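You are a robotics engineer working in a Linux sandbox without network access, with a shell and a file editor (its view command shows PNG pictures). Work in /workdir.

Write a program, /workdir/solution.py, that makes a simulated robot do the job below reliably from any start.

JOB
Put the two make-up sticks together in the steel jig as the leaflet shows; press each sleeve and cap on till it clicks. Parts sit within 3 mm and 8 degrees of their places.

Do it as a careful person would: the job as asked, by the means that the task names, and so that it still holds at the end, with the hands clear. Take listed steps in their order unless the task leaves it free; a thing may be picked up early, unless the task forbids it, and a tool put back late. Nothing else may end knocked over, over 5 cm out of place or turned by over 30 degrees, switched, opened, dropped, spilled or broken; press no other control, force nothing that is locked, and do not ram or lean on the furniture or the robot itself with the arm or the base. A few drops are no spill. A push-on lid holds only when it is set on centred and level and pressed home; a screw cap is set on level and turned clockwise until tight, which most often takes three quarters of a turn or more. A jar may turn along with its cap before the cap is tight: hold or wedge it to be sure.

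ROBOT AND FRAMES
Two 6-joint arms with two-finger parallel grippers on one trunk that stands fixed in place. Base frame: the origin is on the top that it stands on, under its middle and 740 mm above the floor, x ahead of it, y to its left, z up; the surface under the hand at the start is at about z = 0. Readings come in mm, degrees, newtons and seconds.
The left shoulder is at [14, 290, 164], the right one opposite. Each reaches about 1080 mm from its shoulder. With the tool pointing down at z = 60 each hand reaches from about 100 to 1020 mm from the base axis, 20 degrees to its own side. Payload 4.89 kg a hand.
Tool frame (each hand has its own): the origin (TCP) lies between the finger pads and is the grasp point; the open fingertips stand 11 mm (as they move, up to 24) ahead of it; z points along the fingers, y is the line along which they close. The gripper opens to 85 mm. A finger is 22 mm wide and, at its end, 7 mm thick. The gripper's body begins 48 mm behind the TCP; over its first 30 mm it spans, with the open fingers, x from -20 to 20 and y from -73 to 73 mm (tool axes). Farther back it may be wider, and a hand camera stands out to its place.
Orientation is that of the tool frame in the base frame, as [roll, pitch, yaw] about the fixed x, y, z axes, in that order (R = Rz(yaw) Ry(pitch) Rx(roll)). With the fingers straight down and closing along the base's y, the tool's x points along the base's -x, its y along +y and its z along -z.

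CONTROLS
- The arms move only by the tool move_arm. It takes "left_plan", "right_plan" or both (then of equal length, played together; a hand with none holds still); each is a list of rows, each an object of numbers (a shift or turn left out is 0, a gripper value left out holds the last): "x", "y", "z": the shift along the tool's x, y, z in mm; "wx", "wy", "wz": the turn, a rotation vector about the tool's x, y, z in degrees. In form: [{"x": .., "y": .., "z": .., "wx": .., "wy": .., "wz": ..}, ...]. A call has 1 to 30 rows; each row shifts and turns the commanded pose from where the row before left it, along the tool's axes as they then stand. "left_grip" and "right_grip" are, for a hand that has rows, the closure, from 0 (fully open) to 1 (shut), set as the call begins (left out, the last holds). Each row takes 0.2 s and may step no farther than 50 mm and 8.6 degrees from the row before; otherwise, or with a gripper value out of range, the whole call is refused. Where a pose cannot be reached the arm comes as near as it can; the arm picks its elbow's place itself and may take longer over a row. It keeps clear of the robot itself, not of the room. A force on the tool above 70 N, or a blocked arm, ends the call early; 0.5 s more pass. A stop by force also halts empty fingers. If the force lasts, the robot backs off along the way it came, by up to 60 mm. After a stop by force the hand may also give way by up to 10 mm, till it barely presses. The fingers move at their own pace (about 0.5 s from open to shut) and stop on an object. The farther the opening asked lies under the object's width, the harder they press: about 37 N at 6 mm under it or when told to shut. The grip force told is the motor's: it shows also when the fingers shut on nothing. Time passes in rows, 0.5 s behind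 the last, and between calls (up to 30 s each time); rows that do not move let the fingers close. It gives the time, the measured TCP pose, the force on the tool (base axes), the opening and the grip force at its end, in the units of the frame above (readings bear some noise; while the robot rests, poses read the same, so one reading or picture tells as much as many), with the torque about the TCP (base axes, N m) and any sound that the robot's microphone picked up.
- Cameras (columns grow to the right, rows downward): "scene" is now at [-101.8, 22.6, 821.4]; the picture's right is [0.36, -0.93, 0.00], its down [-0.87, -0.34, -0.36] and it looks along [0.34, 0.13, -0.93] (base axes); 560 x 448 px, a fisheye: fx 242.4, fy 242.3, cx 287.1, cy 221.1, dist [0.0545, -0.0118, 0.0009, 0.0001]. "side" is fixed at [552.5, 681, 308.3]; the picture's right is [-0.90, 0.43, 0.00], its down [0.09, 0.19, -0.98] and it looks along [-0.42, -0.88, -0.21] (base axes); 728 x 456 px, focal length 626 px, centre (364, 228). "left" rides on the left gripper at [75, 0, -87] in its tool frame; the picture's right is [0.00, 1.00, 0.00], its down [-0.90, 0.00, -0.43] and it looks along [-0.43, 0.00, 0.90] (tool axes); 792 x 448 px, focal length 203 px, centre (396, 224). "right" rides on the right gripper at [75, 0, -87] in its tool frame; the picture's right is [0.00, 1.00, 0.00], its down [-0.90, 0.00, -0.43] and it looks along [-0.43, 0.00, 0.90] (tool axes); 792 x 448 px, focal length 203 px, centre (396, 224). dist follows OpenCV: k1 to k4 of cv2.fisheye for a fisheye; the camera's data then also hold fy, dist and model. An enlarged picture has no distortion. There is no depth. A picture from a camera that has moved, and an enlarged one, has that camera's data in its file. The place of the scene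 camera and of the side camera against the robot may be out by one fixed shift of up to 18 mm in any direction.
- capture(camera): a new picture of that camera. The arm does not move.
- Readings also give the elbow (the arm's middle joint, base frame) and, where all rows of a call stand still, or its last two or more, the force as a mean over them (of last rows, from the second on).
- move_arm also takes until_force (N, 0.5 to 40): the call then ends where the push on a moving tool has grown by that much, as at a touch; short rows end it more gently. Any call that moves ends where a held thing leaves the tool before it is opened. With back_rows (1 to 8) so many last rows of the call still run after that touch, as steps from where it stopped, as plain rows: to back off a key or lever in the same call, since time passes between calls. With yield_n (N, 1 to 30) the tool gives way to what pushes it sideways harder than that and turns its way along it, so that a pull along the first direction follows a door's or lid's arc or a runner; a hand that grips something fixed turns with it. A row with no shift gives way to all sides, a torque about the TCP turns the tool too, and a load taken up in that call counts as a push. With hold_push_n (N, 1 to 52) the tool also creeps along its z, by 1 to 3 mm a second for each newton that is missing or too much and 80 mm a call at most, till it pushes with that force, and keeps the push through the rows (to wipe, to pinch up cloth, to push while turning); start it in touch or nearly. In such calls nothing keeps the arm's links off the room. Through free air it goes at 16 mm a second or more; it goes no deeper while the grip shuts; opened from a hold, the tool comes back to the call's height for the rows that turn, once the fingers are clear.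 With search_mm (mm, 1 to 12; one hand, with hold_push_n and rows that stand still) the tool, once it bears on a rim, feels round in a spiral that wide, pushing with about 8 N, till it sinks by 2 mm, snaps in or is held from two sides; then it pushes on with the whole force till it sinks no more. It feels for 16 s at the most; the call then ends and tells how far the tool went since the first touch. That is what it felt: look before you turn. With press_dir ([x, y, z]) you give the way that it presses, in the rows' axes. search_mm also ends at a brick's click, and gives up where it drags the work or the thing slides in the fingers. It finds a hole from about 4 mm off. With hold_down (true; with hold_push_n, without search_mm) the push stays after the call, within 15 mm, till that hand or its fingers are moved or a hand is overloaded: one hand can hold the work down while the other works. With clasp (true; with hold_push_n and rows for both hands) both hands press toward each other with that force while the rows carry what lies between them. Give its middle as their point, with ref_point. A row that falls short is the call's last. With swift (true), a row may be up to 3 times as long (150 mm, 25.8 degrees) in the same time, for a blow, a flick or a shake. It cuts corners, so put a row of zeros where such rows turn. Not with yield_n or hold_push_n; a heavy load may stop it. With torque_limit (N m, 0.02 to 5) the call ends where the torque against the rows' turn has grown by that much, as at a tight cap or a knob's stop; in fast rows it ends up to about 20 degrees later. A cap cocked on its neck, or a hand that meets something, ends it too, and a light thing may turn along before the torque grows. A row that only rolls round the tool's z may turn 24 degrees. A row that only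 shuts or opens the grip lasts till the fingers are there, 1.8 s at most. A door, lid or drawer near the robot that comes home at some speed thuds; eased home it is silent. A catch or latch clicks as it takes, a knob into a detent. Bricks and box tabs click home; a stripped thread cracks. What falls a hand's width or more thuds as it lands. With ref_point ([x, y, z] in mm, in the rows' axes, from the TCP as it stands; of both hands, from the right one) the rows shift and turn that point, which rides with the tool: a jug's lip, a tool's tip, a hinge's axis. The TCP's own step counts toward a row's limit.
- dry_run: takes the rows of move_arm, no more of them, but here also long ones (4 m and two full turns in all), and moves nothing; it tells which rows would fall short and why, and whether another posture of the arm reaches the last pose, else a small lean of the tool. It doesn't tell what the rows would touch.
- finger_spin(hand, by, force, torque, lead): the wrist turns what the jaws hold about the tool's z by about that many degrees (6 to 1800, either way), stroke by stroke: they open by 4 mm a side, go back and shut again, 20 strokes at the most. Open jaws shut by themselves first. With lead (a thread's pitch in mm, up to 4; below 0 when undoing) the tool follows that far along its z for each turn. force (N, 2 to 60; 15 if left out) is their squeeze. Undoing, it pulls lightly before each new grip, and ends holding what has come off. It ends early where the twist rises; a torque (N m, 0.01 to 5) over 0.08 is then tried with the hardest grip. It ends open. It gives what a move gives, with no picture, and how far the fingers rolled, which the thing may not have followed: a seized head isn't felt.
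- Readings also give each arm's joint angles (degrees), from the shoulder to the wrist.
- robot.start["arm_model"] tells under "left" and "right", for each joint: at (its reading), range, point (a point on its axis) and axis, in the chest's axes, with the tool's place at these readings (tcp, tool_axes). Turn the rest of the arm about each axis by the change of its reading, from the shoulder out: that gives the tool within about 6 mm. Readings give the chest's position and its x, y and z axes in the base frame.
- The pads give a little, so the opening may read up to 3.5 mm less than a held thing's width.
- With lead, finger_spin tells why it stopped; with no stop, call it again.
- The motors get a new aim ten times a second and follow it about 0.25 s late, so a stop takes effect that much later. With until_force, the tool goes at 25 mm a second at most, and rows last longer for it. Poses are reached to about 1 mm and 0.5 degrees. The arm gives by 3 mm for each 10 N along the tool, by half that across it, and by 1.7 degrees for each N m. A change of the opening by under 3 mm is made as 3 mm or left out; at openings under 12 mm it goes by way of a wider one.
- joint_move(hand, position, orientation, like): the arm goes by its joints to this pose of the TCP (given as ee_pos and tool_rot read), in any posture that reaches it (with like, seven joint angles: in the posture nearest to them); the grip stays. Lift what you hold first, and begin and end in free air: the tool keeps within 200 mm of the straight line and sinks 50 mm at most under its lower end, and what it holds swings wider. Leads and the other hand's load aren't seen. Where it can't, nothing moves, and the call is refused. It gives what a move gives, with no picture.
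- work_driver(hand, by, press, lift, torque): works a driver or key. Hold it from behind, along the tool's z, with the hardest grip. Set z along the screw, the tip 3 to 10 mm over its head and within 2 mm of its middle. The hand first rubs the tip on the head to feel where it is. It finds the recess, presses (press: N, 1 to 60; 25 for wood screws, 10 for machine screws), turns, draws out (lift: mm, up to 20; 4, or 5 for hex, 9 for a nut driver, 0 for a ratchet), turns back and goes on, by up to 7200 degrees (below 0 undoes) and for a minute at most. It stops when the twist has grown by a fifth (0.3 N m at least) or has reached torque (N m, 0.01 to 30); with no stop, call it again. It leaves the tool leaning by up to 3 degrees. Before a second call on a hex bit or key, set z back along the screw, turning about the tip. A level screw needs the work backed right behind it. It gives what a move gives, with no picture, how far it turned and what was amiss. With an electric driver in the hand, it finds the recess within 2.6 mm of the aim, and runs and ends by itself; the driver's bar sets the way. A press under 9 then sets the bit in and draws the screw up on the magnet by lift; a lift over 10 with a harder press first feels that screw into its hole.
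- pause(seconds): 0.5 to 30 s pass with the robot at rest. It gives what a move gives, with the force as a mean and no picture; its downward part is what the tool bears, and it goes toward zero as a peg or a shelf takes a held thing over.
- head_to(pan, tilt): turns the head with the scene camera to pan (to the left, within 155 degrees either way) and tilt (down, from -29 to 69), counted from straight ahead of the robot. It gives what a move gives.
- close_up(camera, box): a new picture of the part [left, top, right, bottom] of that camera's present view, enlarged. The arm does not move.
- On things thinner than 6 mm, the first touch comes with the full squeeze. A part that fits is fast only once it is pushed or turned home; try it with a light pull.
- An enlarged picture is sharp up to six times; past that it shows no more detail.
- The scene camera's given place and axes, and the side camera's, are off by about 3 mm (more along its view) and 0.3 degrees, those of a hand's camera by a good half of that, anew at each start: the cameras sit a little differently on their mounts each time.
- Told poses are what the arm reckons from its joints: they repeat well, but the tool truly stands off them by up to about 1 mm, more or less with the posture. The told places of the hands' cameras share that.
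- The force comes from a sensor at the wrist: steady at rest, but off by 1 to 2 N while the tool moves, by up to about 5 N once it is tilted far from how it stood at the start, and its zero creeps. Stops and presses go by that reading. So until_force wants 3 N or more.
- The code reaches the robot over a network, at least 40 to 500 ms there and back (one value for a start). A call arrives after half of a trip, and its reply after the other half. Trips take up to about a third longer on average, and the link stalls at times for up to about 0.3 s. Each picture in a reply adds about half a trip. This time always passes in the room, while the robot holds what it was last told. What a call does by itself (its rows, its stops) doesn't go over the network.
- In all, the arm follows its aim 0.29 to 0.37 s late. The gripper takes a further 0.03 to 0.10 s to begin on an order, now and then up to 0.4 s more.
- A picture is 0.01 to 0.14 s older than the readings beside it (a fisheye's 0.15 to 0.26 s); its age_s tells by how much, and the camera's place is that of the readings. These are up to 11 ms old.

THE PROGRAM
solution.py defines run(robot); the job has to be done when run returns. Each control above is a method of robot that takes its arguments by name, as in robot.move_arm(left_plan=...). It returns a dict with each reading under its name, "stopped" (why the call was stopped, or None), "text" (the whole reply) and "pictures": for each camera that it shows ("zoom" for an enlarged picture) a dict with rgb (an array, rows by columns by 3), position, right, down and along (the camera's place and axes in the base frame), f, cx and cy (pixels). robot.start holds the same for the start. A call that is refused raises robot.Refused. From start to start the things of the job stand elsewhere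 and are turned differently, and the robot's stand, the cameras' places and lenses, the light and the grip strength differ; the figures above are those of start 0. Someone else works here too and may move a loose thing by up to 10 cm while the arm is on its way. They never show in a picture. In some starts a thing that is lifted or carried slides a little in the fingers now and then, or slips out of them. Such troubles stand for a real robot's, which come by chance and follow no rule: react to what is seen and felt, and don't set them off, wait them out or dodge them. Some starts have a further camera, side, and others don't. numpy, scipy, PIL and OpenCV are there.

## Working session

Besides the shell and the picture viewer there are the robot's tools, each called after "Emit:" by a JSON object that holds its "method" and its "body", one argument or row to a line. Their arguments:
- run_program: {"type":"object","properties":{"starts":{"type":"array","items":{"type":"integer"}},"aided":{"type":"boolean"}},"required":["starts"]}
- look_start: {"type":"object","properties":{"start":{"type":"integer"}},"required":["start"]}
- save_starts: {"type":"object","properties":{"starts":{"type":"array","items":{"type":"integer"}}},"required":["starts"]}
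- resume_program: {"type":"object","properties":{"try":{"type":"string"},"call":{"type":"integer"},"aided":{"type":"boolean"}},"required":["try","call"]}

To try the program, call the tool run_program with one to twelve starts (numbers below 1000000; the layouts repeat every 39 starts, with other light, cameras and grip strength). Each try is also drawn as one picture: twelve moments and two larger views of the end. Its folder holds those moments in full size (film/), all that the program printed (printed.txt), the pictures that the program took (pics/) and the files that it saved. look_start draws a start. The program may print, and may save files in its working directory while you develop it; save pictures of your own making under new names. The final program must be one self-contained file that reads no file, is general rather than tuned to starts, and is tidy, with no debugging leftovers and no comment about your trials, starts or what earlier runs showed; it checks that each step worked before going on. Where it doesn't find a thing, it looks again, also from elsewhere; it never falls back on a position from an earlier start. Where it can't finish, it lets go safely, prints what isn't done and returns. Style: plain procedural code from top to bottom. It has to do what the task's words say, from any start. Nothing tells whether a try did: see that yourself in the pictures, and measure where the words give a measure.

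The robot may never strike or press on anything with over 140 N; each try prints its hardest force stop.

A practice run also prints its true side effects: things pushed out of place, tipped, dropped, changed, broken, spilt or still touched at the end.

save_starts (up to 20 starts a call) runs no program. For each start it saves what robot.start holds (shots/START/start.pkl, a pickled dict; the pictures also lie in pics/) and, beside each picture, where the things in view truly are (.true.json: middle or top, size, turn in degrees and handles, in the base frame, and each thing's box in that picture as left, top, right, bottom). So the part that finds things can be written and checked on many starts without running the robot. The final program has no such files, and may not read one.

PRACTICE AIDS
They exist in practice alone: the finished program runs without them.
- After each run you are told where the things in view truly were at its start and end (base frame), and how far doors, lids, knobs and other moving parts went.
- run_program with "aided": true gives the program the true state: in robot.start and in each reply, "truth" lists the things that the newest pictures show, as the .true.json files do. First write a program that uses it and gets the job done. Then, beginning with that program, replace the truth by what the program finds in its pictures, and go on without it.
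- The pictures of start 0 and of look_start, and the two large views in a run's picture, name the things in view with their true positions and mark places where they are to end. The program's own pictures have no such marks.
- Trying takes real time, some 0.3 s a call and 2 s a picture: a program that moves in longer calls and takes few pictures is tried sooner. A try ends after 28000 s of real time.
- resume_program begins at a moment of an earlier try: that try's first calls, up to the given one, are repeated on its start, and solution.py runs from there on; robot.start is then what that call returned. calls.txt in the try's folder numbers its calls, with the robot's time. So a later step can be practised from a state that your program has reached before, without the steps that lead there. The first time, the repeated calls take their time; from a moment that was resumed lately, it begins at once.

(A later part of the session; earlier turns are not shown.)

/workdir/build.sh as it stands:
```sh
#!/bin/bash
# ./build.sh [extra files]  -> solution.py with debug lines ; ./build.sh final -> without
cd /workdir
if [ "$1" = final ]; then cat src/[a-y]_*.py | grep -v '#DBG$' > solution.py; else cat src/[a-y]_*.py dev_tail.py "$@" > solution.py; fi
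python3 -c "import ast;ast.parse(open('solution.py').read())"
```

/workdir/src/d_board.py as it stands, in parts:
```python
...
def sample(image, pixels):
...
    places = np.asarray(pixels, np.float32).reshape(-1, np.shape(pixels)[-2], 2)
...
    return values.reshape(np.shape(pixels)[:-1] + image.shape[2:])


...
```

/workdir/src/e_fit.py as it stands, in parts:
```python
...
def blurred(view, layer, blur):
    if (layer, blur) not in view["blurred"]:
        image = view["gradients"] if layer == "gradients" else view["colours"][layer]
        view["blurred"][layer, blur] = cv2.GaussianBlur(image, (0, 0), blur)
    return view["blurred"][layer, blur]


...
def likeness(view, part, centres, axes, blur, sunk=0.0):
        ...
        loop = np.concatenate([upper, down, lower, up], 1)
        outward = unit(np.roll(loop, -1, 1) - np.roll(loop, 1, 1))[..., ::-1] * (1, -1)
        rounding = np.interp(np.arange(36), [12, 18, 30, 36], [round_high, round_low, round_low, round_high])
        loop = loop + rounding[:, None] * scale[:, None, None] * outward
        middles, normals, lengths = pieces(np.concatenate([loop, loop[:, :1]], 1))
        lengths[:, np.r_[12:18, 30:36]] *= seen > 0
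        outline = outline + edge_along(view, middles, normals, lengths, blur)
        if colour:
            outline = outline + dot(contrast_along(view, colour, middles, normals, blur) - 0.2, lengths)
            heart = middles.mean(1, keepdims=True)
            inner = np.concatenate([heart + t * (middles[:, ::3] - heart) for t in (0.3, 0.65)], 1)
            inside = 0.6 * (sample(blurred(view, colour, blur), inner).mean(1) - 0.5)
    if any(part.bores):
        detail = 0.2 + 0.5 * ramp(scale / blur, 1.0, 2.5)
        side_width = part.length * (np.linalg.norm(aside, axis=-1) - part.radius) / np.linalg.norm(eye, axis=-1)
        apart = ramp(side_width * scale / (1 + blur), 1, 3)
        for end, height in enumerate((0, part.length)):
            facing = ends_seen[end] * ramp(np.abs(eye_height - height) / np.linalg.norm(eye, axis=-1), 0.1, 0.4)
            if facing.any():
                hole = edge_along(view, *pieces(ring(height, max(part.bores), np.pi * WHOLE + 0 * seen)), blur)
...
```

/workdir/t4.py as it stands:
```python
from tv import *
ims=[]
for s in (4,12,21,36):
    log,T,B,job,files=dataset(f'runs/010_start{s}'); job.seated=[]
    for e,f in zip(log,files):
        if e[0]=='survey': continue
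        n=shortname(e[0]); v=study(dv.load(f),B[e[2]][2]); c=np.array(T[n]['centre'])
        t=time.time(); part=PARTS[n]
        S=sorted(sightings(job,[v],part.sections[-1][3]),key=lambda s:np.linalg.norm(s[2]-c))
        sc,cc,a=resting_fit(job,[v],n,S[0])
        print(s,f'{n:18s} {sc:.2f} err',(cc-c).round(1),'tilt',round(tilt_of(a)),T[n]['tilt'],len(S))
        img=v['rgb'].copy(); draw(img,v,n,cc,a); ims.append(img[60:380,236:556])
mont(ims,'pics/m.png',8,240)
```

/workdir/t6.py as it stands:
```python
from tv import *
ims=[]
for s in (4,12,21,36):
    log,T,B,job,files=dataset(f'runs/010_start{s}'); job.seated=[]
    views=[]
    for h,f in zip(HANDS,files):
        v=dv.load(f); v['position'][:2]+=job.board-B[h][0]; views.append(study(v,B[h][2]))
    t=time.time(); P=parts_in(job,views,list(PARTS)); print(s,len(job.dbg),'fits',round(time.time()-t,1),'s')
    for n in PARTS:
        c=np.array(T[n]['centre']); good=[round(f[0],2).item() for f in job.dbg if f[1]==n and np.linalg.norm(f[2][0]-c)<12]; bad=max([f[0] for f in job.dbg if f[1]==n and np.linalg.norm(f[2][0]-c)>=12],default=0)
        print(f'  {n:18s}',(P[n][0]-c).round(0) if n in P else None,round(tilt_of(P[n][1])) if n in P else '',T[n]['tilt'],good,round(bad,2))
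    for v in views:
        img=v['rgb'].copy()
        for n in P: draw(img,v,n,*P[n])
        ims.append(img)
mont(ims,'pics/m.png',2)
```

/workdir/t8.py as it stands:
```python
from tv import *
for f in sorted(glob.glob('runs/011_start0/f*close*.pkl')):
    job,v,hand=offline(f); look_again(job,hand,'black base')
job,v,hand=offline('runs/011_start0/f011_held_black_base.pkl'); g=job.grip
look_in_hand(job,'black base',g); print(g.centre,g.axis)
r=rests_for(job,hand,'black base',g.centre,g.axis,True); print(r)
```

```bash
cd /workdir; python3 - <<'EOF'
s=open('src/e_fit.py').read()
s=s.replace("normals, blur) - 0.2, lengths)","normals, blur) - 0.1, lengths)")
s=s.replace("inside = 0.6 * (sample(blurred(view, colour, blur), inner).mean(1) - 0.5)","inside = 0.8 * np.minimum(sample(blurred(view, colour, blur), inner).mean(1), 0.65) - 0.4")
open('src/e_fit.py','w').write(s)
EOF
./build.sh; python3 t8.py | grep close; python3 t4.py | grep -E "base|wide|refill"; sed -i 's/^mont(ims.*//' t9.py; python3 t9.py;  python3 t6.py | cut -c1-70
```

```text
    close black base 1.601779908960099 [280.88 174.91  19.52] 1.1180738677899331 moved [-2.34  3.71  1.46]
    close black base 1.5899021823121913 [281.58 174.94  17.5 ] 3.0771977246412416 moved [-2.47  0.21 -2.59]
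    close black base 1.580314987727604 [281.08 174.5   18.73] 2.214734072875454 moved [-0.04 -0.42  0.71]
4 black base         1.62 err [0.  0.4 3.1] tilt 3 0 3
4 wide sleeve        1.68 err [ 0.3 -0.9  1.7] tilt 1 0 2
4 foundation refill  1.32 err [-0.7 -0.4  1. ] tilt 3 0 1
4 pink base          1.99 err [-0.2  0.5  1.4] tilt 0 0 2
4 blush refill       1.76 err [0.3 0.8 0.7] tilt 0 0 1
12 black base         1.55 err [-0.2  2.   1.6] tilt 28 42 3
12 foundation refill  1.36 err [ 0.6 -1.8  1.3] tilt 4 0 1
12 wide sleeve        1.73 err [ 1.5 -0.1  1.5] tilt 1 0 3
12 blush refill       1.72 err [ 0.6 -0.4  0.9] tilt 91 91 1
12 pink base          1.84 err [0.9 1.3 2.2] tilt 1 0 1
21 black base         1.52 err [-0.7  1.9 -0.1] tilt 3 0 3
21 foundation refill  1.54 err [ 1.4  2.4 -0.8] tilt 88 90 1
21 wide sleeve        1.71 err [ 2.   1.1 -1.3] tilt 2 0 2
21 pink base          2.07 err [-0.5 -0.4  0.7] tilt 1 0 1
21 blush refill       1.74 err [-0.3  1.8  0.7] tilt 1 0 1
36 foundation refill  1.36 err [1.4 2.2 0. ] tilt 1 0 1
36 black base         1.30 err [ 2.5 -0.7 -0.1] tilt 29 24 3
36 pink base          1.94 err [-2.9  0.7  2.8] tilt 2 0 1
36 blush refill       1.71 err [-0.4 -0.4  1.3] tilt 90 90 1
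[1.61 1.61 1.61 1.61] [280.57 174.91  20.27  -0.01   0.     1.  ] 0.7982839583124816 (array([2.3]), array([0.54]))
[1.6  1.61 1.6  1.6 ] [280.32 174.45  20.29  -0.03  -0.01   1.  ] 1.6869855687558384 (array([1.91]), array([1.04]))
[1.55 1.53 1.54 1.53] [359.92 333.28  19.63  -0.02   0.65   0.77] 40.112816261103774 (array([3.61]), array([0.78]))
4 61 fits 17.3 s
  black base         [2. 0. 2.] 12 0 [1.58] 1.28
  pink base          [1. 0. 3.] 8 0 [1.64, 1.64] 1.34
  foundation refill  [ 1. -1.  0.] 0 0 [1.39, 1.39] -0.1
  blush refill       [0. 0. 2.] 2 0 [2.07, 2.07] 0
  slim sleeve        [ 1. -0.  1.] 87 90 [1.73] 1.03
  wide sleeve        [ 0. -1. -1.] 4 0 [1.6, 1.6, 1.6] 1.4
  black cap          [ 1. -0.  1.] 101 100 [2.93, 2.93, 2.93] 1.58
  pink cap           [-0. -1.  2.] 92 90 [2.14, 2.14, 2.14] 1.69
12 55 fits 14.5 s
  black base         [ 1.  2. -3.] 24 42 [1.56] 0.92
  pink base          [2. 0. 2.] 6 0 [1.84] 1.05
  foundation refill  [ 1.  1. -3.] 1 0 [1.64, 1.64] 0.38
  blush refill       [ 1. -1.  2.] 92 91 [2.04] 0
  slim sleeve        [2. 0. 0.] 87 90 [1.84] 1.03
  wide sleeve        [ 2.  1. -1.] 1 0 [1.68, 1.68] 1.2
  black cap          [ 1.  0. -2.] 90 90 [2.23] 1.29
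  pink cap           [ 1. -1.  3.] 96 90 [1.85, 1.85] 1.61
21 51 fits 15.4 s
  black base         [-0. -1.  3.] 5 0 [1.52] 1.12
  pink base          [-1.  2.  0.] 3 0 [1.76, 1.76] 1.08
  foundation refill  [ 0. -1.  1.] 87 90 [1.98] 0.1
  blush refill       [-2.  1.  1.] 1 0 [1.76, 1.76] 0
  slim sleeve        [ 0. -1.  3.] 86 90 [1.82] 1.02
  wide sleeve        [ 0. -0. -1.] 4 0 [1.35, 1.35] 1.33
  black cap          [-0. -2.  2.] 93 90 [2.25, 2.25] 1.6
  pink cap           [0. 1. 2.] 87 90 [1.98, 1.98] 1.6
36 61 fits 15.5 s
  black base         [ 5. -1.  1.] 24 24 [1.61] 0.9
  pink base          [4. 0. 1.] 6 0 [1.7, 1.69] 1.16
  foundation refill  [ 3. -1.  1.] 4 0 [1.31, 1.31] 0.2
  blush refill       [ 5. -1. -1.] 90 90 [1.8] 0.34
  slim sleeve        [3. 1. 0.] 88 90 [1.73] 1.22
  wide sleeve        [ 5. -1. -2.] 2 0 [1.88, 1.88] 1.18
  black cap          [4. 0. 3.] 94 90 [1.92] 1.46
  pink cap           [4. 0. 2.] 86 90 [1.9, 1.9] 1.65
```

```bash
cd /workdir && ls && wc -l src/*.py && cat build.sh && cat src/a_head.py src/b_arm.py
```

```text
build.sh
dev_collect.py
dev_tail.py
dv.py
exp.py
lib.py
mont.py
pics
runs
shots
solution.py
src
start0
t1.py
t2.py
t3.py
t4.py
t5.py
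t6.py
t7.py
t8.py
t9.py
truth_tab.py
truth_tab.txt
tv.py
   57 src/a_head.py
  322 src/b_arm.py
   54 src/c_cam.py
   27 src/d_board.py
  136 src/e_fit.py
   98 src/f_find.py
  152 src/g_look.py
   96 src/h_plan.py
  291 src/i_work.py
 1233 total
#!/bin/bash
# ./build.sh [extra files]  -> solution.py with debug lines ; ./build.sh final -> without
cd /workdir
if [ "$1" = final ]; then cat src/[a-y]_*.py | grep -v '#DBG$' > solution.py; else cat src/[a-y]_*.py dev_tail.py "$@" > solution.py; fi
python3 -c "import ast;ast.parse(open('solution.py').read())"
"""Put the two make-up sticks together in the steel jig.

Lengths are in mm and places in the base frame. A part's pose is its centre and
the unit vector along its axis toward the end that has to be up in the stick.
"""
import itertools
from types import SimpleNamespace as Record

import cv2
import numpy as np
from scipy import ndimage
from scipy.spatial.transform import Rotation

UP = np.array([0.0, 0.0, 1.0])
HANDS = {"left": 1, "right": -1}

# ---------------------------------------------------------------- the things

BOARD_HALF, BOARD_TOP = np.array([140.0, 280.0]), 8.0
JIG_HALF, JIG_TOP, POCKET_FLOOR = np.array([28.0, 65.0]), 28.0, 20.0
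JIG_ON_BOARD = np.array([-30.0, 0.0])
NESTS = [(-55, -205, 18.6), (-55, -130, 23.0), (-55, 130, 19.4), (-55, 205, 15.2),  # x, y, half width
         (30, -205, 23.0), (30, -130, 21.0), (30, 130, 17.4), (30, 205, 19.6)]
NEST_TOP = 14.0
LEAFLET_LEAN = np.radians(36.0)
WALL_AHEAD, WALL_RIGHT, TABLE_HALF = 410.0, 638.0, 600.0  # from the middle of the board

# A part is made of round sections (from, to, radius, colour, rounding below, rounding above), counted from its
# lower end. `bores` are the radii of the openings in its lower and upper end; `band` is the place of a gold ring.
PARTS = {
    "black base": Record(kind="base", stick="black", radius=13.0, length=20.0, bores=(0, 11.2), band=0,
                         sections=[(0, 20, 13.0, "black", 0.6, 0.2)]),
    "pink base": Record(kind="base", stick="pink", radius=17.0, length=20.0, bores=(0, 15.2), band=0,
                        sections=[(0, 20, 17.0, "pink", 0.6, 0.2)]),
    "foundation refill": Record(kind="refill", stick="black", radius=8.8, length=56.0, bores=(0, 0), band=0,
                                sections=[(0, 29.6, 8.8, None, 0.8, 0), (29.6, 56, 8.4, "brown", 0, 2.0)]),
    "blush refill": Record(kind="refill", stick="pink", radius=12.5, length=48.0, bores=(0, 0), band=0,
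                           sections=[(0, 28.5, 12.5, None, 0.8, 0), (28.5, 48, 12.1, "red", 0, 2.0)]),
    "slim sleeve": Record(kind="sleeve", stick="black", radius=10.8, length=43.0, bores=(9.4, 9.4), band=0,
                          sections=[(0, 43, 10.8, "gold", 0, 0)]),
    "wide sleeve": Record(kind="sleeve", stick="pink", radius=14.7, length=35.0, bores=(13.3, 13.3), band=0,
                          sections=[(0, 35, 14.7, "gold", 0, 0)]),
    "black cap": Record(kind="cap", stick="black", radius=13.0, length=50.0, bores=(11.2, 0), band=4.2,
                        sections=[(0, 50, 13.0, "black", 0, 1.0)]),
    "pink cap": Record(kind="cap", stick="pink", radius=17.0, length=42.0, bores=(15.2, 0), band=4.2,
                       sections=[(0, 42, 17.0, "pink", 0, 1.0)]),
}

# For each kind: the height of its foot when it is seated, how far above the foot the fingertips end when they
# put it in, and how much narrower than the part the fingers are asked to close.
KINDS = {
    "base": Record(seat=20.0, tips=10.5, squeeze=4.5),
    "refill": Record(seat=27.0, tips=16.5, squeeze=3.5),
    "sleeve": Record(seat=35.0, tips=14.0, squeeze=7.0),
    "cap": Record(seat=40.0, tips=17.0, squeeze=7.0),
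}
POCKET_RADIUS, POCKET_ASIDE = {"black": 13.8, "pink": 17.7}, 33.0

# ---------------------------------------------------------------- geometry


def unit(v):
    v = np.asarray(v, float)
    return v / np.maximum(np.linalg.norm(v, axis=-1, keepdims=True), 1e-9)


def dot(a, b):
    return np.sum(a * b, axis=-1)


def level(azimuth):
    """Horizontal unit vectors at these azimuths (radians)."""
    return np.stack([np.cos(azimuth), np.sin(azimuth), np.zeros_like(azimuth)], -1)


def square_to(axis):
    """Two unit vectors square to the axis and to each other; the first is level."""
    first = np.cross(UP, axis)
    first = unit(first) if np.linalg.norm(first) > 1e-3 else np.array([0.0, 1.0, 0.0])
    return first, np.cross(axis, first)


def tool_axes(z, x):
    """The tool's axes (as columns) with its fingers along z and its camera toward x."""
    z = unit(z)
    y = unit(np.cross(z, x))
    return np.stack([np.cross(y, z), y, np.broadcast_to(z, y.shape)], -1)


def tilt_of(axis):
    return float(np.degrees(np.arccos(np.clip(axis[2], -1, 1))))


def on_board(job, points):
    """Base-frame places in the board's own axes."""
    return (np.asarray(points)[..., :2] - job.board) @ job.board_axes


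def from_board(job, xy, z):
    xy = job.board + np.asarray(xy) @ job.board_axes.T
    return np.concatenate([xy, np.full(xy.shape[:-1] + (1,), z)], -1)


# ---------------------------------------------------------------- the arms

UPPER_ARM, FOREARM, WRIST_ASIDE, WRIST_AHEAD, TOOL_LENGTH = 425.0, 392.0, 134.0, 100.0, 242.0
JOINT_LOW = np.radians([-165, -90, 8, -60, 20, -170])
JOINT_HIGH = np.radians([165, 107, 160, 268, 160, 170])
CAMERA_AT = np.array([75.0, 0.0, -87.0])


def joints_for(job, hand, p, R):
    """Joint angles (elbow up) for tool poses, and whether each pose is within reach."""
    side = HANDS[hand]
    z = R[..., 2]
    wrist = p - TOOL_LENGTH * z - job.shoulder[hand]
    span = np.hypot(wrist[..., 0], wrist[..., 1])
    pan = np.arctan2(wrist[..., 1], wrist[..., 0]) + side * np.arcsin(np.minimum(WRIST_ASIDE / span, 1))
    ahead, across = level(pan), level(pan + np.pi / 2)
    link = unit(np.cross(z, across))
    out = dot(wrist - WRIST_AHEAD * link, ahead)
    up = wrist[..., 2] - WRIST_AHEAD * link[..., 2]
    bend = (out ** 2 + up ** 2 - UPPER_ARM ** 2 - FOREARM ** 2) / (2 * UPPER_ARM * FOREARM)
    elbow = np.arccos(np.clip(bend, -1, 1))
    lift = np.arctan2(out, up) - np.arctan2(FOREARM * np.sin(elbow), UPPER_ARM + FOREARM * np.cos(elbow))
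    pitch = lift + elbow + np.arctan2(link[..., 2], dot(link, ahead))
    swing = np.pi / 2 + np.arcsin(np.clip(side * dot(z, across), -1, 1))
    roll = -side * np.arctan2(dot(np.cross(R[..., 0], link), z), -dot(R[..., 0], link))
    q = np.stack([-side * pan, lift, elbow, pitch, swing, roll], -1)
    return q, (span > WRIST_ASIDE + 35) & np.all((q > JOINT_LOW) & (q < JOINT_HIGH), -1)


def arm_at(job, hand, q):
    """The tool's pose at these joint angles, and the links as (from, to, radius)."""
    side = HANDS[hand]
    pan, lift, elbow, pitch, swing, roll = (q[..., i, None] for i in range(6))
    ahead, across = level(-side * pan[..., 0]), level(np.pi / 2 - side * pan[..., 0])
    inward = -side * across
    shoulder = job.shoulder[hand] + 0 * ahead
    joint = shoulder + UPPER_ARM * (np.sin(lift) * ahead + np.cos(lift) * UP)
    wrist = joint + FOREARM * (np.sin(lift + elbow) * ahead + np.cos(lift + elbow) * UP)
    link = np.cos(pitch - lift - elbow) * ahead + np.sin(pitch - lift - elbow) * UP
    z = np.sin(swing) * np.cross(across, link) + np.cos(swing) * inward
    x = -np.cos(roll) * link + side * np.sin(roll) * np.cross(z, link)
    corner = wrist + WRIST_ASIDE * inward
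    centre = corner + WRIST_AHEAD * link
    links = [(shoulder, shoulder + 145 * inward, 64),
             (shoulder + 138 * inward, joint + 138 * inward, 54),
             (joint, joint + 145 * inward, 64),
             (joint, wrist, 48),
             (wrist - 15 * inward, corner, 46),
             (corner - 15 * link, centre, 46),
             (centre - 15 * z, centre + 110 * z, 42)]
    return centre + TOOL_LENGTH * z, np.stack([x, np.cross(z, x), z], -1), links


def tool_pose(job, hand):
    return (np.array(job.now[hand + "_ee_pos"], float),
            Rotation.from_euler("xyz", job.now[hand + "_tool_rot"], degrees=True).as_matrix())


def present_joints(job, hand):
    return np.radians(np.delete(job.now[hand + "_joint angles"], 2))


def tip_reach(opening):
    """How far the fingertips stand ahead of the TCP at this opening."""
    return float(np.interp(opening, [17, 25, 34, 42, 51, 68, 85], [24.7, 24.4, 23.5, 22.5, 21.1, 17.2, 11.3]))


def gripper_balls(opening):
    """The gripper as balls (x, y, z, radius) in the tool frame; the fingertips are points."""
    tip, gap = tip_reach(opening), opening / 2
    balls = [(0, 0, -62, 22), (0, 0, -115, 40), (79, 0, -98, 24), (50, 0, -112, 14),
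             (-44, 0, -90, 21), (-44, 0, -112, 21)]
    for s in (-1, 1):
        balls += [(x, s * (gap + y), tip, 0) for x in (-11, -4, 4, 11) for y in (0, 7)]
        balls += [(x, s * (gap + y), tip - z, 0) for x in (-11, 11) for y in (0, 7) for z in (8, 16, 26, 37)]
        balls += [(x, s * (gap + 14), tip - z, 0) for x in (-7, 7) for z in (9, 22, 34)]
        for t in (0.0, 0.33, 0.66, 1.0):
            y, z = (1 - t) * (gap + 23) + t * 61, (1 - t) * (tip - 50) - t * 80
            balls += [(x, s * y, z, 10) for x in (-9, 9)]
        balls += [(x, s * (gap + 5), tip - 47, 8) for x in (-12, 12)] + [(0, s * 24, -80, 22)]
    return np.array(balls, float)


def spread_balls(links):
    """Balls along capsules: their centres and radii."""
    t = np.linspace(0, 1, 6)[:, None]
    centres = [a[..., None, :] * (1 - t) + b[..., None, :] * t for a, b, _ in links]
    return np.concatenate(centres, -2), np.repeat([r for _, _, r in links], len(t))


# ---------------------------------------------------------------- room to move


def to_capsule(points, a, b, radius):
    t = np.clip(dot(points - a, b - a) / dot(b - a, b - a), 0, 1)
    return np.linalg.norm(points - a - t[..., None] * (b - a), axis=-1) - radius


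def to_cylinder(points, centre, axis, radius, length):
    along = (points - centre) @ axis
    out = np.sqrt(np.maximum(dot(points - centre, points - centre) - along ** 2, 0)) - radius
    beyond = np.abs(along) - length / 2
    return np.hypot(np.maximum(out, 0), np.maximum(beyond, 0)) + np.minimum(np.maximum(out, beyond), 0)


def to_block(xy, z, half, top):
    out = np.abs(xy) - half
    a, b, c = out[..., 0], out[..., 1], z - top
    outside = np.sqrt(np.maximum(a, 0) ** 2 + np.maximum(b, 0) ** 2 + np.maximum(c, 0) ** 2)
    return outside + np.minimum(np.maximum(np.maximum(a, b), c), 0)


def to_furniture(job, points, wider=0.0):
    """Distance to what parts can rest on: table, board, nests and jig, each taken so much wider."""
    xy, z = on_board(job, points), points[..., 2]
    gap = np.minimum(z, to_block(xy, z, BOARD_HALF + wider, BOARD_TOP))
    gap = np.minimum(gap, to_block(xy - JIG_ON_BOARD, z, JIG_HALF + wider, JIG_TOP))
    gap = np.minimum(gap, to_block(xy - JIG_ON_BOARD, z, JIG_HALF + 7 + wider, NEST_TOP))
    for x, y, half in NESTS:
        gap = np.minimum(gap, to_block(xy - (x, y), z, half + wider, NEST_TOP))
    return gap


def to_backdrop(job, points):
    """Distance to the walls and to the space behind the board in which the leaning leaflet stands."""
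    xy, z = on_board(job, points), points[..., 2]
    before = (BOARD_HALF[0] + 8 - xy[..., 0]) * np.cos(LEAFLET_LEAN) + z * np.sin(LEAFLET_LEAN)
    leaflet = np.maximum(np.maximum(before, z - 270), np.abs(xy[..., 1]) - BOARD_HALF[1])
    return np.minimum(leaflet, np.minimum(WALL_AHEAD - xy[..., 0], xy[..., 1] + WALL_RIGHT))


def to_stands(job, points):
    """Distance to the mast of the head and to the feet of the arms."""
    gap = np.minimum(to_cylinder(points, np.array([0.0, 0, 48]), UP, 48, 96),
                     to_capsule(points, np.array([-50.0, 0, 85]), np.array([45.0, 0, 85]), 30))
    gap = np.minimum(gap, to_capsule(points, np.array([0.0, 0, 90]), np.array([-160.0, 0, 800]), 24))
    for shoulder in job.shoulder.values():
        gap = np.minimum(gap, to_cylinder(points, shoulder * (1, 1, 0), UP, 76, 50))
        gap = np.minimum(gap, to_cylinder(points, shoulder * (1, 1, 0), UP, 64, 460))
    return gap


def to_parts(job, points, skip=None):
    gap = np.full(points.shape[:-1], np.inf)
    for name, (centre, axis) in job.poses.items():
        if name != skip:
            gap = np.minimum(gap, to_cylinder(points, centre, axis, PARTS[name].radius, PARTS[name].length))
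    return gap


def room_at(job, hand, p, R, opening, skip=None):
    """How much room (mm) the arm has to spare at each tool pose; below zero where it does not fit."""
    p, R = np.reshape(p, (-1, 3)), np.reshape(R, (-1, 3, 3))
    q, reached = joints_for(job, hand, p, R)
    room = np.full(len(p), -99.0)
    if not reached.any():
        return room
    balls = gripper_balls(opening)
    tool = p[reached, None] + balls[:, :3] @ R[reached].transpose(0, 2, 1)
    bulk = balls[:, 3] > 0
    links = arm_at(job, hand, q[reached])[2]
    arm, radii = spread_balls(links[2:])
    points = np.concatenate([tool[:, bulk], arm], 1)
    radii = np.concatenate([balls[bulk, 3], radii + 8])
    gap = np.minimum(to_backdrop(job, points), to_stands(job, points) - 10)
    gap = np.minimum(gap, np.minimum(to_parts(job, points, skip), to_furniture(job, points)) - 5)
    other = next(h for h in HANDS if h != hand)
    other_p, other_R, other_links = arm_at(job, other, present_joints(job, other))
    for a, b, radius in other_links + [(other_p - 90 * other_R[:, 2], other_p - 50 * other_R[:, 2], 100)]:
        gap = np.minimum(gap, to_capsule(points, a, b, radius + 15))
    outer = np.r_[0:bulk.sum(), len(radii) - 12:len(radii)]
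    for a, b, radius in links[:2]:
        gap[:, outer] = np.minimum(gap[:, outer], to_capsule(points[:, outer], a[:, None], b[:, None], radius + 10))
    tips = tool[:, ~bulk]
    tip_gap = np.minimum(to_parts(job, tips, skip) - 2, np.minimum(to_backdrop(job, tips), to_stands(job, tips) - 8))
    above = to_furniture(job, tips, 1.5).min(1) - 1.5
    spare = np.minimum((gap - radii).min(1), tip_gap.min(1))
    room[reached] = np.where(above < 0, np.minimum(above, spare), spare)
    return room


# ---------------------------------------------------------------- moving


def call(job, control, **arguments):
    """Call a control that gives readings, and keep them along with what was heard."""
    job.now = getattr(job.robot, control)(**arguments)
    job.ncall = getattr(job, "ncall", 0) + 1  #DBG
    if job.now["stopped"] or "heard" in job.now["text"]: dbg(job, "  !", job.now["stopped"], [l for l in job.now["text"].splitlines() if l.startswith("heard")])  #DBG
    job.heard += [line for line in job.now["text"].splitlines() if line.startswith("heard")]
    return job.now


def rows_through(p, R, places, turns):
    rows = []
    for next_p, next_R in zip(places, turns):
        shift = R.T @ (next_p - p)
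        turn = Rotation.from_matrix(R.T @ next_R).as_rotvec(degrees=True)
        rows.append(dict(zip(("x", "y", "z", "wx", "wy", "wz"), map(float, (*shift, *turn)))))
        p, R = next_p, next_R
    return rows


def play(job, hand, rows, **options):
    """Run the rows; True if nothing stopped them."""
    for i in range(0, len(rows), 30):
        if call(job, "move_arm", **{hand + "_plan": rows[i:i + 30]}, **options)["stopped"]:
            return False
    return True


def slide(job, hand, p, R=None, step=25.0, **options):
    """Move the tool in a straight line; True if nothing stopped it."""
    from_p, from_R = tool_pose(job, hand)
    turn = Rotation.from_matrix(from_R.T @ (from_R if R is None else R)).as_rotvec()
    count = int(np.ceil(max(np.linalg.norm(p - from_p) / step, np.degrees(np.linalg.norm(turn)) / 6, 1)))
    t = np.arange(1, count + 1)[:, None] / count
    turns = from_R @ Rotation.from_rotvec(t * turn).as_matrix()
    return play(job, hand, rows_through(from_p, from_R, from_p + t * (p - from_p), turns), **options)


def set_opening(job, hand, opening):
    play(job, hand, [{}], **{hand + "_grip": float(np.clip(1 - opening / 85, 0, 1))})
    return job.now[hand + "_width"]


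def joint_path(job, hand, stations):
    """Tool poses, a row apart, along straight joint moves through the stations."""
    path = []
    for a, b in zip(stations, stations[1:]):
        p, R, _ = arm_at(job, hand, np.linspace(a, b, 21))
        turns = Rotation.from_matrix(R[:-1].transpose(0, 2, 1) @ R[1:]).magnitude()
        fastest = max(np.linalg.norm(np.diff(p, axis=0), axis=1).max() / 40, np.degrees(turns.max()) / 7.5)
        path.append(np.linspace(a, b, int(np.ceil(20 * fastest)) + 2)[1:])
    return arm_at(job, hand, np.concatenate(path))[:2]


def find_path(job, hand, p, R):
    """A clear path from where the tool is to this pose, by higher ways if the direct one is not clear."""
    from_p, from_R = tool_pose(job, hand)
    start = present_joints(job, hand)
    goal, reached = joints_for(job, hand, p, R)
    if not reached:
        return None
    ways = [[]]
    for rise in (50, 120):
        ways.append([joints_for(job, hand, from_p + rise * UP, from_R)[0], joints_for(job, hand, p + rise * UP, R)[0]])
    middle = job.shoulder[hand] * (1, 0.4, 0) + (260, 0, 260)
    dice = np.random.default_rng(0)
    for shift in dice.uniform(-1, 1, (24, 3)) * (110, 220, 110):
        station = joints_for(job, hand, middle + shift, tool_axes(-UP, [-1.0, 0, 0]))[0]
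        station[5] = dice.choice([start[5], goal[5], (start[5] + goal[5]) / 2])
        ways.append([station])
    opening = job.now[hand + "_width"]
    ends = room_at(job, hand, [from_p, p], [from_R, R], opening, job.held)
    for way in ways:
        places, turns = joint_path(job, hand, [start, *way, goal])
        low = min(from_p[2], p[2], 140) - 6
        if places[:, 2].min() > low and room_at(job, hand, places, turns, opening, job.held).min() > min(ends.min() - 2, 5):
            return places, turns
    return None


def travel(job, hand, p, R):
    """Take the tool through free air to this pose; True if it got there."""
    path = find_path(job, hand, p, R)
    if path is None or not play(job, hand, rows_through(*tool_pose(job, hand), *path)):
        return False
    now_p, now_R = tool_pose(job, hand)
    return np.linalg.norm(now_p - p) < 5 and Rotation.from_matrix(now_R.T @ R).magnitude() < 0.04


def park(job, hand):
    """Raise the hand to where it is out of the other's way and overlooks the table."""
    p, R = np.array([380.0, 236.0 * HANDS[hand], 600.0]), tool_axes(-UP, [-1.0, 0.0, 0.0])
    return np.linalg.norm(tool_pose(job, hand)[0] - p) < 5 or travel(job, hand, p, R)
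```

```bash
cd /workdir && cat src/c_cam.py src/d_board.py src/e_fit.py src/f_find.py
```

```text
# ---------------------------------------------------------------- cameras


def project(view, points):
    """Pixel places (column, row) of points in a pinhole picture."""
    d = np.asarray(points) - view["position"]
    depth = np.maximum(d @ view["along"], 1.0)
    return np.stack([view["cx"] - 0.5 + view["f"] * (d @ view["right"]) / depth,
                     view["cy"] - 0.5 + view["f"] * (d @ view["down"]) / depth], -1)


def rays(view, pixels):
    x = (np.asarray(pixels, float) + 0.5 - (view["cx"], view["cy"])) / view["f"]
    return unit(view["along"] + x[..., :1] * view["right"] + x[..., 1:] * view["down"])


def at_height(view, pixels, z):
    """The points at height z that these pixels show."""
    ray = rays(view, pixels)
    return view["position"] + ray * ((z - view["position"][2]) / np.minimum(ray[..., 2:], -1e-3))


def hand_view(job, hand):
    """The hand camera's data as the tool now stands."""
    p, R = tool_pose(job, hand)
    return dict(job.robot.start["pictures"][hand], position=p + R @ CAMERA_AT, right=R[:, 1],
                down=R @ (-0.903, 0, -0.429), along=R @ (-0.429, 0, 0.903))


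def enlarge(job, hand, box):
    height, width = job.robot.start["pictures"][hand]["rgb"].shape[:2]
    box = np.clip(np.round(box), 0, [width, height] * 2)
    job.ncall += 1  #DBG
    return job.robot.close_up(camera=hand, box=[int(v) for v in box])["pictures"]["zoom"]


def close_view(job, hand, point, half):
    """An enlarged picture that shows everything within `half` mm of the point."""
    view = hand_view(job, hand)
    ray = point - view["position"]
    reach = half * view["f"] * np.linalg.norm(ray) / (ray @ view["along"]) ** 2
    middle = project(view, point)
    return enlarge(job, hand, np.r_[middle - reach, middle + reach])


def table_view(job, hand):
    """An enlarged picture of this hand's half of the table."""
    near = 35 - job.board[0]
    corners = [from_board(job, (x, HANDS[hand] * y), z)
               for x in (near, BOARD_HALF[0] + 25) for y in (-130, 470) for z in (0, 56)]
    pixels = project(hand_view(job, hand), corners)
    return enlarge(job, hand, np.r_[pixels.min(0), pixels.max(0)])


# ---------------------------------------------------------------- the board

BOARD_COLOUR = np.array([100.0, 114.0, 134.0])


def sample(image, pixels):
    """The image's values at pixel places; zero beyond its border."""
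    places = np.asarray(pixels, np.float32).reshape(-1, np.shape(pixels)[-2], 2)
    values = cv2.remap(image, places, None, cv2.INTER_LINEAR)
    return values.reshape(np.shape(pixels)[:-1] + image.shape[2:])


def board_in(view):
    """The blue board in a wide picture: its middle, its turn and its colour; None if it is not seen whole."""
    rgb = cv2.GaussianBlur(view["rgb"].astype(np.float32), (0, 0), 0.7) + 1
    blueness = np.log(rgb[..., 2] / rgb[..., 0])
    middle = np.median(blueness[:250])
    labels, count = ndimage.label(blueness > middle + 0.17)
    for label in 1 + np.argsort(-np.bincount(labels.ravel(), minlength=count + 1)[1:])[:4]:
        pixels = np.argwhere(labels == label)[:, ::-1]
        corners = cv2.boxPoints(cv2.minAreaRect(at_height(view, pixels, BOARD_TOP)[:, :2].astype(np.float32)))
        short, long = sorted((corners[1] - corners[0], corners[2] - corners[1]), key=np.linalg.norm)
        if np.abs(np.array([np.linalg.norm(short), np.linalg.norm(long)]) - 2 * BOARD_HALF).max() < 25:
            return corners.mean(0), np.arctan(-long[0] / long[1]), np.median(rgb[labels == label], 0)
    return None


# ---------------------------------------------------------------- fitting a part to a picture

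ARC = np.linspace(-1, 1, 13)
WHOLE = np.linspace(-1, 1, 25)
SIDE = np.linspace(0, 1, 7)[1:-1]


def ramp(x, low, high):
    return np.clip((x - low) / (high - low), 0, 1)


def study(view, board_colour):
    """Add to a picture how much each pixel looks like each colour of the parts, and its gradients."""
    rgb = cv2.GaussianBlur(view["rgb"].astype(np.float32), (0, 0), 0.8)
    rgb = rgb * (BOARD_COLOUR / board_colour).astype(np.float32) + 4
    r, g, b = np.log(rgb).transpose(2, 0, 1)
    purple, warm, bright = r - 2 * g + b, r - b, rgb.mean(2)
    colours = {"pink": ramp(purple, 0.08, 0.22) * ramp(purple, 0.72, 0.56) * ramp(warm, 0.45, 0.35),
               "red": ramp(purple, 0.35, 0.6) * ramp(warm, 0.3, 0.45),
               "brown": ramp(warm, 0.2, 0.45) * ramp(purple, -0.12, -0.04) * ramp(purple, 0.4, 0.28),
               "gold": ramp(purple, -0.06, -0.14) * ramp(bright, 30, 45),
               "black": ramp(bright, 105, 75) * ramp(bright * np.abs(purple), 11, 7) * ramp(bright * warm, 18, 11)
               * ramp(bright * warm, -15, -9)}
    dx, dy = (cv2.Sobel(np.sqrt(rgb), cv2.CV_32F, *order, scale=2.5) for order in ((1, 0), (0, 1)))
    gradients = np.stack([(dx * dx).mean(2), (dx * dy).mean(2), (dy * dy).mean(2), np.ones_like(r)], -1)
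    return dict(view, colours=colours, gradients=gradients, blurred={})


def blurred(view, layer, blur):
    if (layer, blur) not in view["blurred"]:
        image = view["gradients"] if layer == "gradients" else view["colours"][layer]
        view["blurred"][layer, blur] = cv2.GaussianBlur(image, (0, 0), blur)
    return view["blurred"][layer, blur]


def pieces(curves):
    """The middles, outward normals and lengths of the pieces of curves in a picture."""
    steps = np.diff(curves, axis=-2)
    lengths = np.linalg.norm(steps, axis=-1) + 1e-6
    return curves[..., :-1, :] + steps / 2, steps[..., ::-1] * (1, -1) / lengths[..., None], lengths


def edge_along(view, middles, normals, lengths, blur):
    """The length of each curve that runs along edges of the picture, less a share of the length that does not."""
    xx, xy, yy, visible = np.moveaxis(sample(blurred(view, "gradients", blur), middles), -1, 0)
    nx, ny = normals[..., 0], normals[..., 1]
    across = np.sqrt(np.maximum(xx * nx * nx + 2 * xy * nx * ny + yy * ny * ny, 0) * max(blur, 1))
    return dot(across / (across + 4) - 0.3 * visible, lengths)


def contrast_along(view, colour, middles, normals, blur):
    """How much more of the colour there is on the inner side of each piece than on the outer."""
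    image, reach = blurred(view, colour, blur), (1 + blur) * normals
    return sample(image, middles - reach) - sample(image, middles + reach)


def likeness(view, part, centres, axes, blur, sunk=0.0):
    """How well each pose of the part explains the picture; its lowest `sunk` mm are taken to be hidden."""
    feet = centres - axes * part.length / 2
    eye = view["position"] - feet
    eye_height = dot(eye, axes)
    aside = eye - eye_height[:, None] * axes
    near = unit(aside + 1e-6)
    flank = np.cross(axes, near)
    seen = np.arccos(np.minimum(part.radius / np.linalg.norm(aside + 1e-6, axis=-1), 1))[:, None]
    scale = view["f"] / ((centres - view["position"]) @ view["along"])
    front, back = ARC * seen, np.pi - ARC * (np.pi - seen)

    def ring(height, radius, angles):
        round_axis = np.cos(angles)[..., None] * near[:, None] + np.sin(angles)[..., None] * flank[:, None]
        return project(view, (feet + height * axes)[:, None] + radius * round_axis)

    ends_seen = ((eye_height < 0) & (sunk == 0), eye_height > part.length)
    outline = inside = 0.0
    for low, high, radius, colour, round_low, round_high in part.sections:
        round_low = round_low * (low >= sunk)
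        upper = ring(high - round_high, radius - round_high,
                     np.where(ends_seen[1][:, None] & (high == part.length), back, front))
        lower = ring(max(low, sunk) + round_low, radius - round_low,
                     np.where(ends_seen[0][:, None] & (low == 0), back, front))[:, ::-1]
        down = upper[:, -1:] + SIDE[:, None] * (lower[:, :1] - upper[:, -1:])
        up = lower[:, -1:] + SIDE[:, None] * (upper[:, :1] - lower[:, -1:])
        loop = np.concatenate([upper, down, lower, up], 1)
        outward = unit(np.roll(loop, -1, 1) - np.roll(loop, 1, 1))[..., ::-1] * (1, -1)
        rounding = np.interp(np.arange(36), [12, 18, 30, 36], [round_high, round_low, round_low, round_high])
        loop = loop + rounding[:, None] * scale[:, None, None] * outward
        middles, normals, lengths = pieces(np.concatenate([loop, loop[:, :1]], 1))
        lengths[:, np.r_[12:18, 30:36]] *= seen > 0
        outline = outline + edge_along(view, middles, normals, lengths, blur)
        if colour:
            outline = outline + dot(contrast_along(view, colour, middles, normals, blur) - 0.1, lengths)
            heart = middles.mean(1, keepdims=True)
            inner = np.concatenate([heart + t * (middles[:, ::3] - heart) for t in (0.3, 0.65)], 1)
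            inside = 0.8 * np.minimum(sample(blurred(view, colour, blur), inner).mean(1), 0.65) - 0.4
    if any(part.bores):
        detail = 0.2 + 0.5 * ramp(scale / blur, 1.0, 2.5)
        side_width = part.length * (np.linalg.norm(aside, axis=-1) - part.radius) / np.linalg.norm(eye, axis=-1)
        apart = ramp(side_width * scale / (1 + blur), 1, 3)
        for end, height in enumerate((0, part.length)):
            facing = ends_seen[end] * ramp(np.abs(eye_height - height) / np.linalg.norm(eye, axis=-1), 0.1, 0.4)
            if facing.any():
                hole = edge_along(view, *pieces(ring(height, max(part.bores), np.pi * WHOLE + 0 * seen)), blur)
                middles, normals, lengths = pieces(ring(height, part.radius, front * (1 - 2 * end)))
                crease = edge_along(view, middles, normals, lengths, blur)
                mirroring = dot(np.maximum(contrast_along(view, colour, middles, normals, blur), 0), lengths)
                outline = outline + facing * (apart * (mirroring + detail * crease) + detail * (hole if part.bores[end] else -hole))
    if part.band > sunk:
        inside = inside + 0.6 * sample(blurred(view, "gold", blur), ring(part.band, part.radius, 0.8 * front)).mean(1)
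    return outline / scale / 100 + inside


def misfit_with_support(job, part, centres, axes):
    """How far the part floats over the furniture in each pose, and how unevenly it is borne on its two sides."""
    lean = unit(axes * (1, 1, 0) + (1e-6, 0, 0))
    down = axes[:, 2:] * lean - dot(axes, lean)[:, None] * UP
    spots = np.r_[[(end, t) for end in (-1, 1) for t in np.linspace(-1, 1, 7)], [(t, 1) for t in np.linspace(-0.75, 0.75, 7)]]
    skin = spots[:, :1] * part.length / 2 * axes[:, None] + spots[:, 1:] * part.radius * down[:, None]
    gaps = to_furniture(job, centres[:, None] + skin)
    ahead = dot(skin, lean[:, None])
    sides = [np.where(side * ahead > 2, gaps, 99).min(1) for side in (-1, 1)]
    return gaps.min(1), np.abs(sides[0] - sides[1])


def climb(score, states, spread, rounds=14, brood=20):
    """Improve each state (a row of numbers) by trying random changes of shrinking size; gives scores too."""
    dice = np.random.default_rng(0)
    rows = np.arange(len(states))
    for shrink in np.geomspace(1, 0.12, rounds):
        changes = dice.normal(size=(len(states), brood, states.shape[1])) * spread * shrink
        changes[:, 0] = 0
        tried = states[:, None] + changes * dice.choice([0.4, 1.0], (len(states), brood, 1))
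        scores = score(tried.reshape(-1, states.shape[1])).reshape(len(states), brood)
        states = tried[rows, scores.argmax(1)]
    return states, scores.max(1)


# ---------------------------------------------------------------- finding the loose parts

LEAST_SCORE = 0.7


def pixels_per_mm(view, point):
    return view["f"] / ((point - view["position"]) @ view["along"])


def shows(view, point, margin):
    """Whether the point lies in the picture with this many mm around it."""
    pixel, border = project(view, point), margin * pixels_per_mm(view, point)
    return bool(np.all((pixel > border) & (pixel < np.array(view["rgb"].shape[1::-1]) - border)))


def sightings(job, views, colour):
    """Where patches of this colour, about as large as a part, lie in the open: (view, pixel, place on the table)."""
    seen = []
    for view in views:
        scale = pixels_per_mm(view, at_height(view, np.array(view["rgb"].shape[1::-1]) / 2, 20.0))
        patches = blurred(view, colour, round(6 * scale)) - 0.6 * blurred(view, colour, round(16 * scale))
        peaks = (patches == ndimage.maximum_filter(patches, round(28 * scale))) & (patches > 0.06)
        pixels = np.argwhere(peaks)[np.argsort(-patches[peaks])][:, ::-1]
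        sight = at_height(view, pixels[:, None], np.linspace(25, min(260, view["position"][2]), 9)[:, None])
        in_the_open = np.minimum(to_backdrop(job, sight) + 8, to_stands(job, sight)).min(1, initial=99) > 0
        in_the_open &= np.abs(on_board(job, sight[:, 0])[:, 1]) < TABLE_HALF
        for pixel, place in list(zip(pixels[in_the_open], sight[in_the_open, 0]))[:7]:
            if all(np.linalg.norm(place - other) > 12 for _, _, other in seen):
                seen.append((view, pixel, place))
    return seen


def resting_guesses(job, part, view, pixel):
    """Eight groups of poses (centre, axis) of a part that rests at this pixel: standing, lying or leaning."""
    dice = np.random.default_rng(0)
    axes = level(np.sort(dice.uniform(0, 2 * np.pi, (4, 200))).ravel())
    axes[:, 2] = np.repeat([99, -99, 0, 0, 1.5], [100, 100, 200, 200, 200])
    axes = unit(axes)
    low, high = part.sections[-1][:2]
    offsets = axes * ((low + high - part.length) / 2 + dice.normal(0, (high - low) / 6, (800, 1)))
    heights = np.abs(axes[:, 2:]) * part.length / 2 + np.hypot(axes[:, :1], axes[:, 1:2]) * part.radius + 5
    centres = at_height(view, pixel, heights + offsets[:, 2:]) - offsets + dice.normal(0, 3, (800, 3)) * (1, 1, 0)
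    centres[:, 2] -= misfit_with_support(job, part, centres, axes)[0]
    return np.c_[centres, axes].reshape(8, 100, 6)


def resting_fit(job, views, name, sighting):
    """The pose of a resting part that explains a sighting best: its score, centre and axis."""
    part, (first_view, pixel, place) = PARTS[name], sighting
    views = [view for view in views if view is first_view or shows(view, place, 25)]

    def score(states, blur_mm):
        centres, axes = states[:, :3], unit(states[:, 3:])
        floating, uneven = misfit_with_support(job, part, centres, axes)
        askew = ramp(np.minimum(np.abs(axes[:, 2]), np.hypot(axes[:, 0], axes[:, 1])), 0.05, 0.35)
        scores = [likeness(view, part, centres, axes, round(max(blur_mm * pixels_per_mm(view, place), 0.7), 1))
                  for view in views]
        return (0.7 * np.mean(scores, 0) + 0.3 * np.max(scores, 0)
                - 0.004 * np.minimum(floating ** 2, 150) - askew * 0.06 * np.clip(uneven - 1, 0, 10))

    states = np.array([group[score(group, 2.0).argmax()] for group in resting_guesses(job, part, first_view, pixel)])
    for blur_mm, size in ((1.5, 2.5), (0.5, 1.2), (0.35, 0.5)):
        states, scores = climb(lambda s: score(s, blur_mm), states, size * np.array([1, 1, 1, 0.05, 0.05, 0.05]))
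        best = states[scores.argmax()]
        if scores.max() < LEAST_SCORE / 2:
            break
        states = np.r_[states[scores > scores.max() - 0.4], [best * (1, 1, 1, -1, -1, -1)]]
    centre, axis = best[:3], unit(best[3:])
    return scores.max(), centre, -axis if part.kind == "sleeve" and axis[2] < 0 else axis


def overlap(name, pose, other, other_pose):
    """Whether two parts would take up the same place, as seen from above."""
    cores = [centre + np.linspace(-1, 1, 5)[:, None] * axis * max(PARTS[n].length / 2 - 8, 0)
             for n, (centre, axis) in ((name, pose), (other, other_pose))]
    apart = np.linalg.norm((cores[0][:, None] - cores[1])[..., :2], axis=-1).min()
    return apart < 0.7 * (PARTS[name].radius + PARTS[other].radius)


def parts_in(job, views, names):
    """The poses of those of the named parts that the pictures show."""
    found = {}
    job.dbg = []  #DBG
    for colour in {PARTS[name].sections[-1][3] for name in names}:
        seen = sightings(job, views, colour)
        choices = []
        for name in names:
            if PARTS[name].sections[-1][3] == colour:
                fits = [(name, *resting_fit(job, views, name, sighting)) for sighting in seen]
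                job.dbg += [(f[1], f[0], f[2:]) for f in fits]  #DBG
                choices.append([None] + [fit for fit in fits if fit[1] > LEAST_SCORE and not any(
                    overlap(name, fit[2:], other, job.poses[other]) for other in job.seated)])
        sets = [[fit for fit in choice if fit] for choice in itertools.product(*choices)]
        sets = [s for s in sets if len(s) < 2 or not overlap(s[0][0], s[0][2:], s[1][0], s[1][2:])]
        found.update({fit[0]: fit[2:] for fit in max(sets, key=lambda s: sum(fit[1] - LEAST_SCORE for fit in s))})
    return found
```

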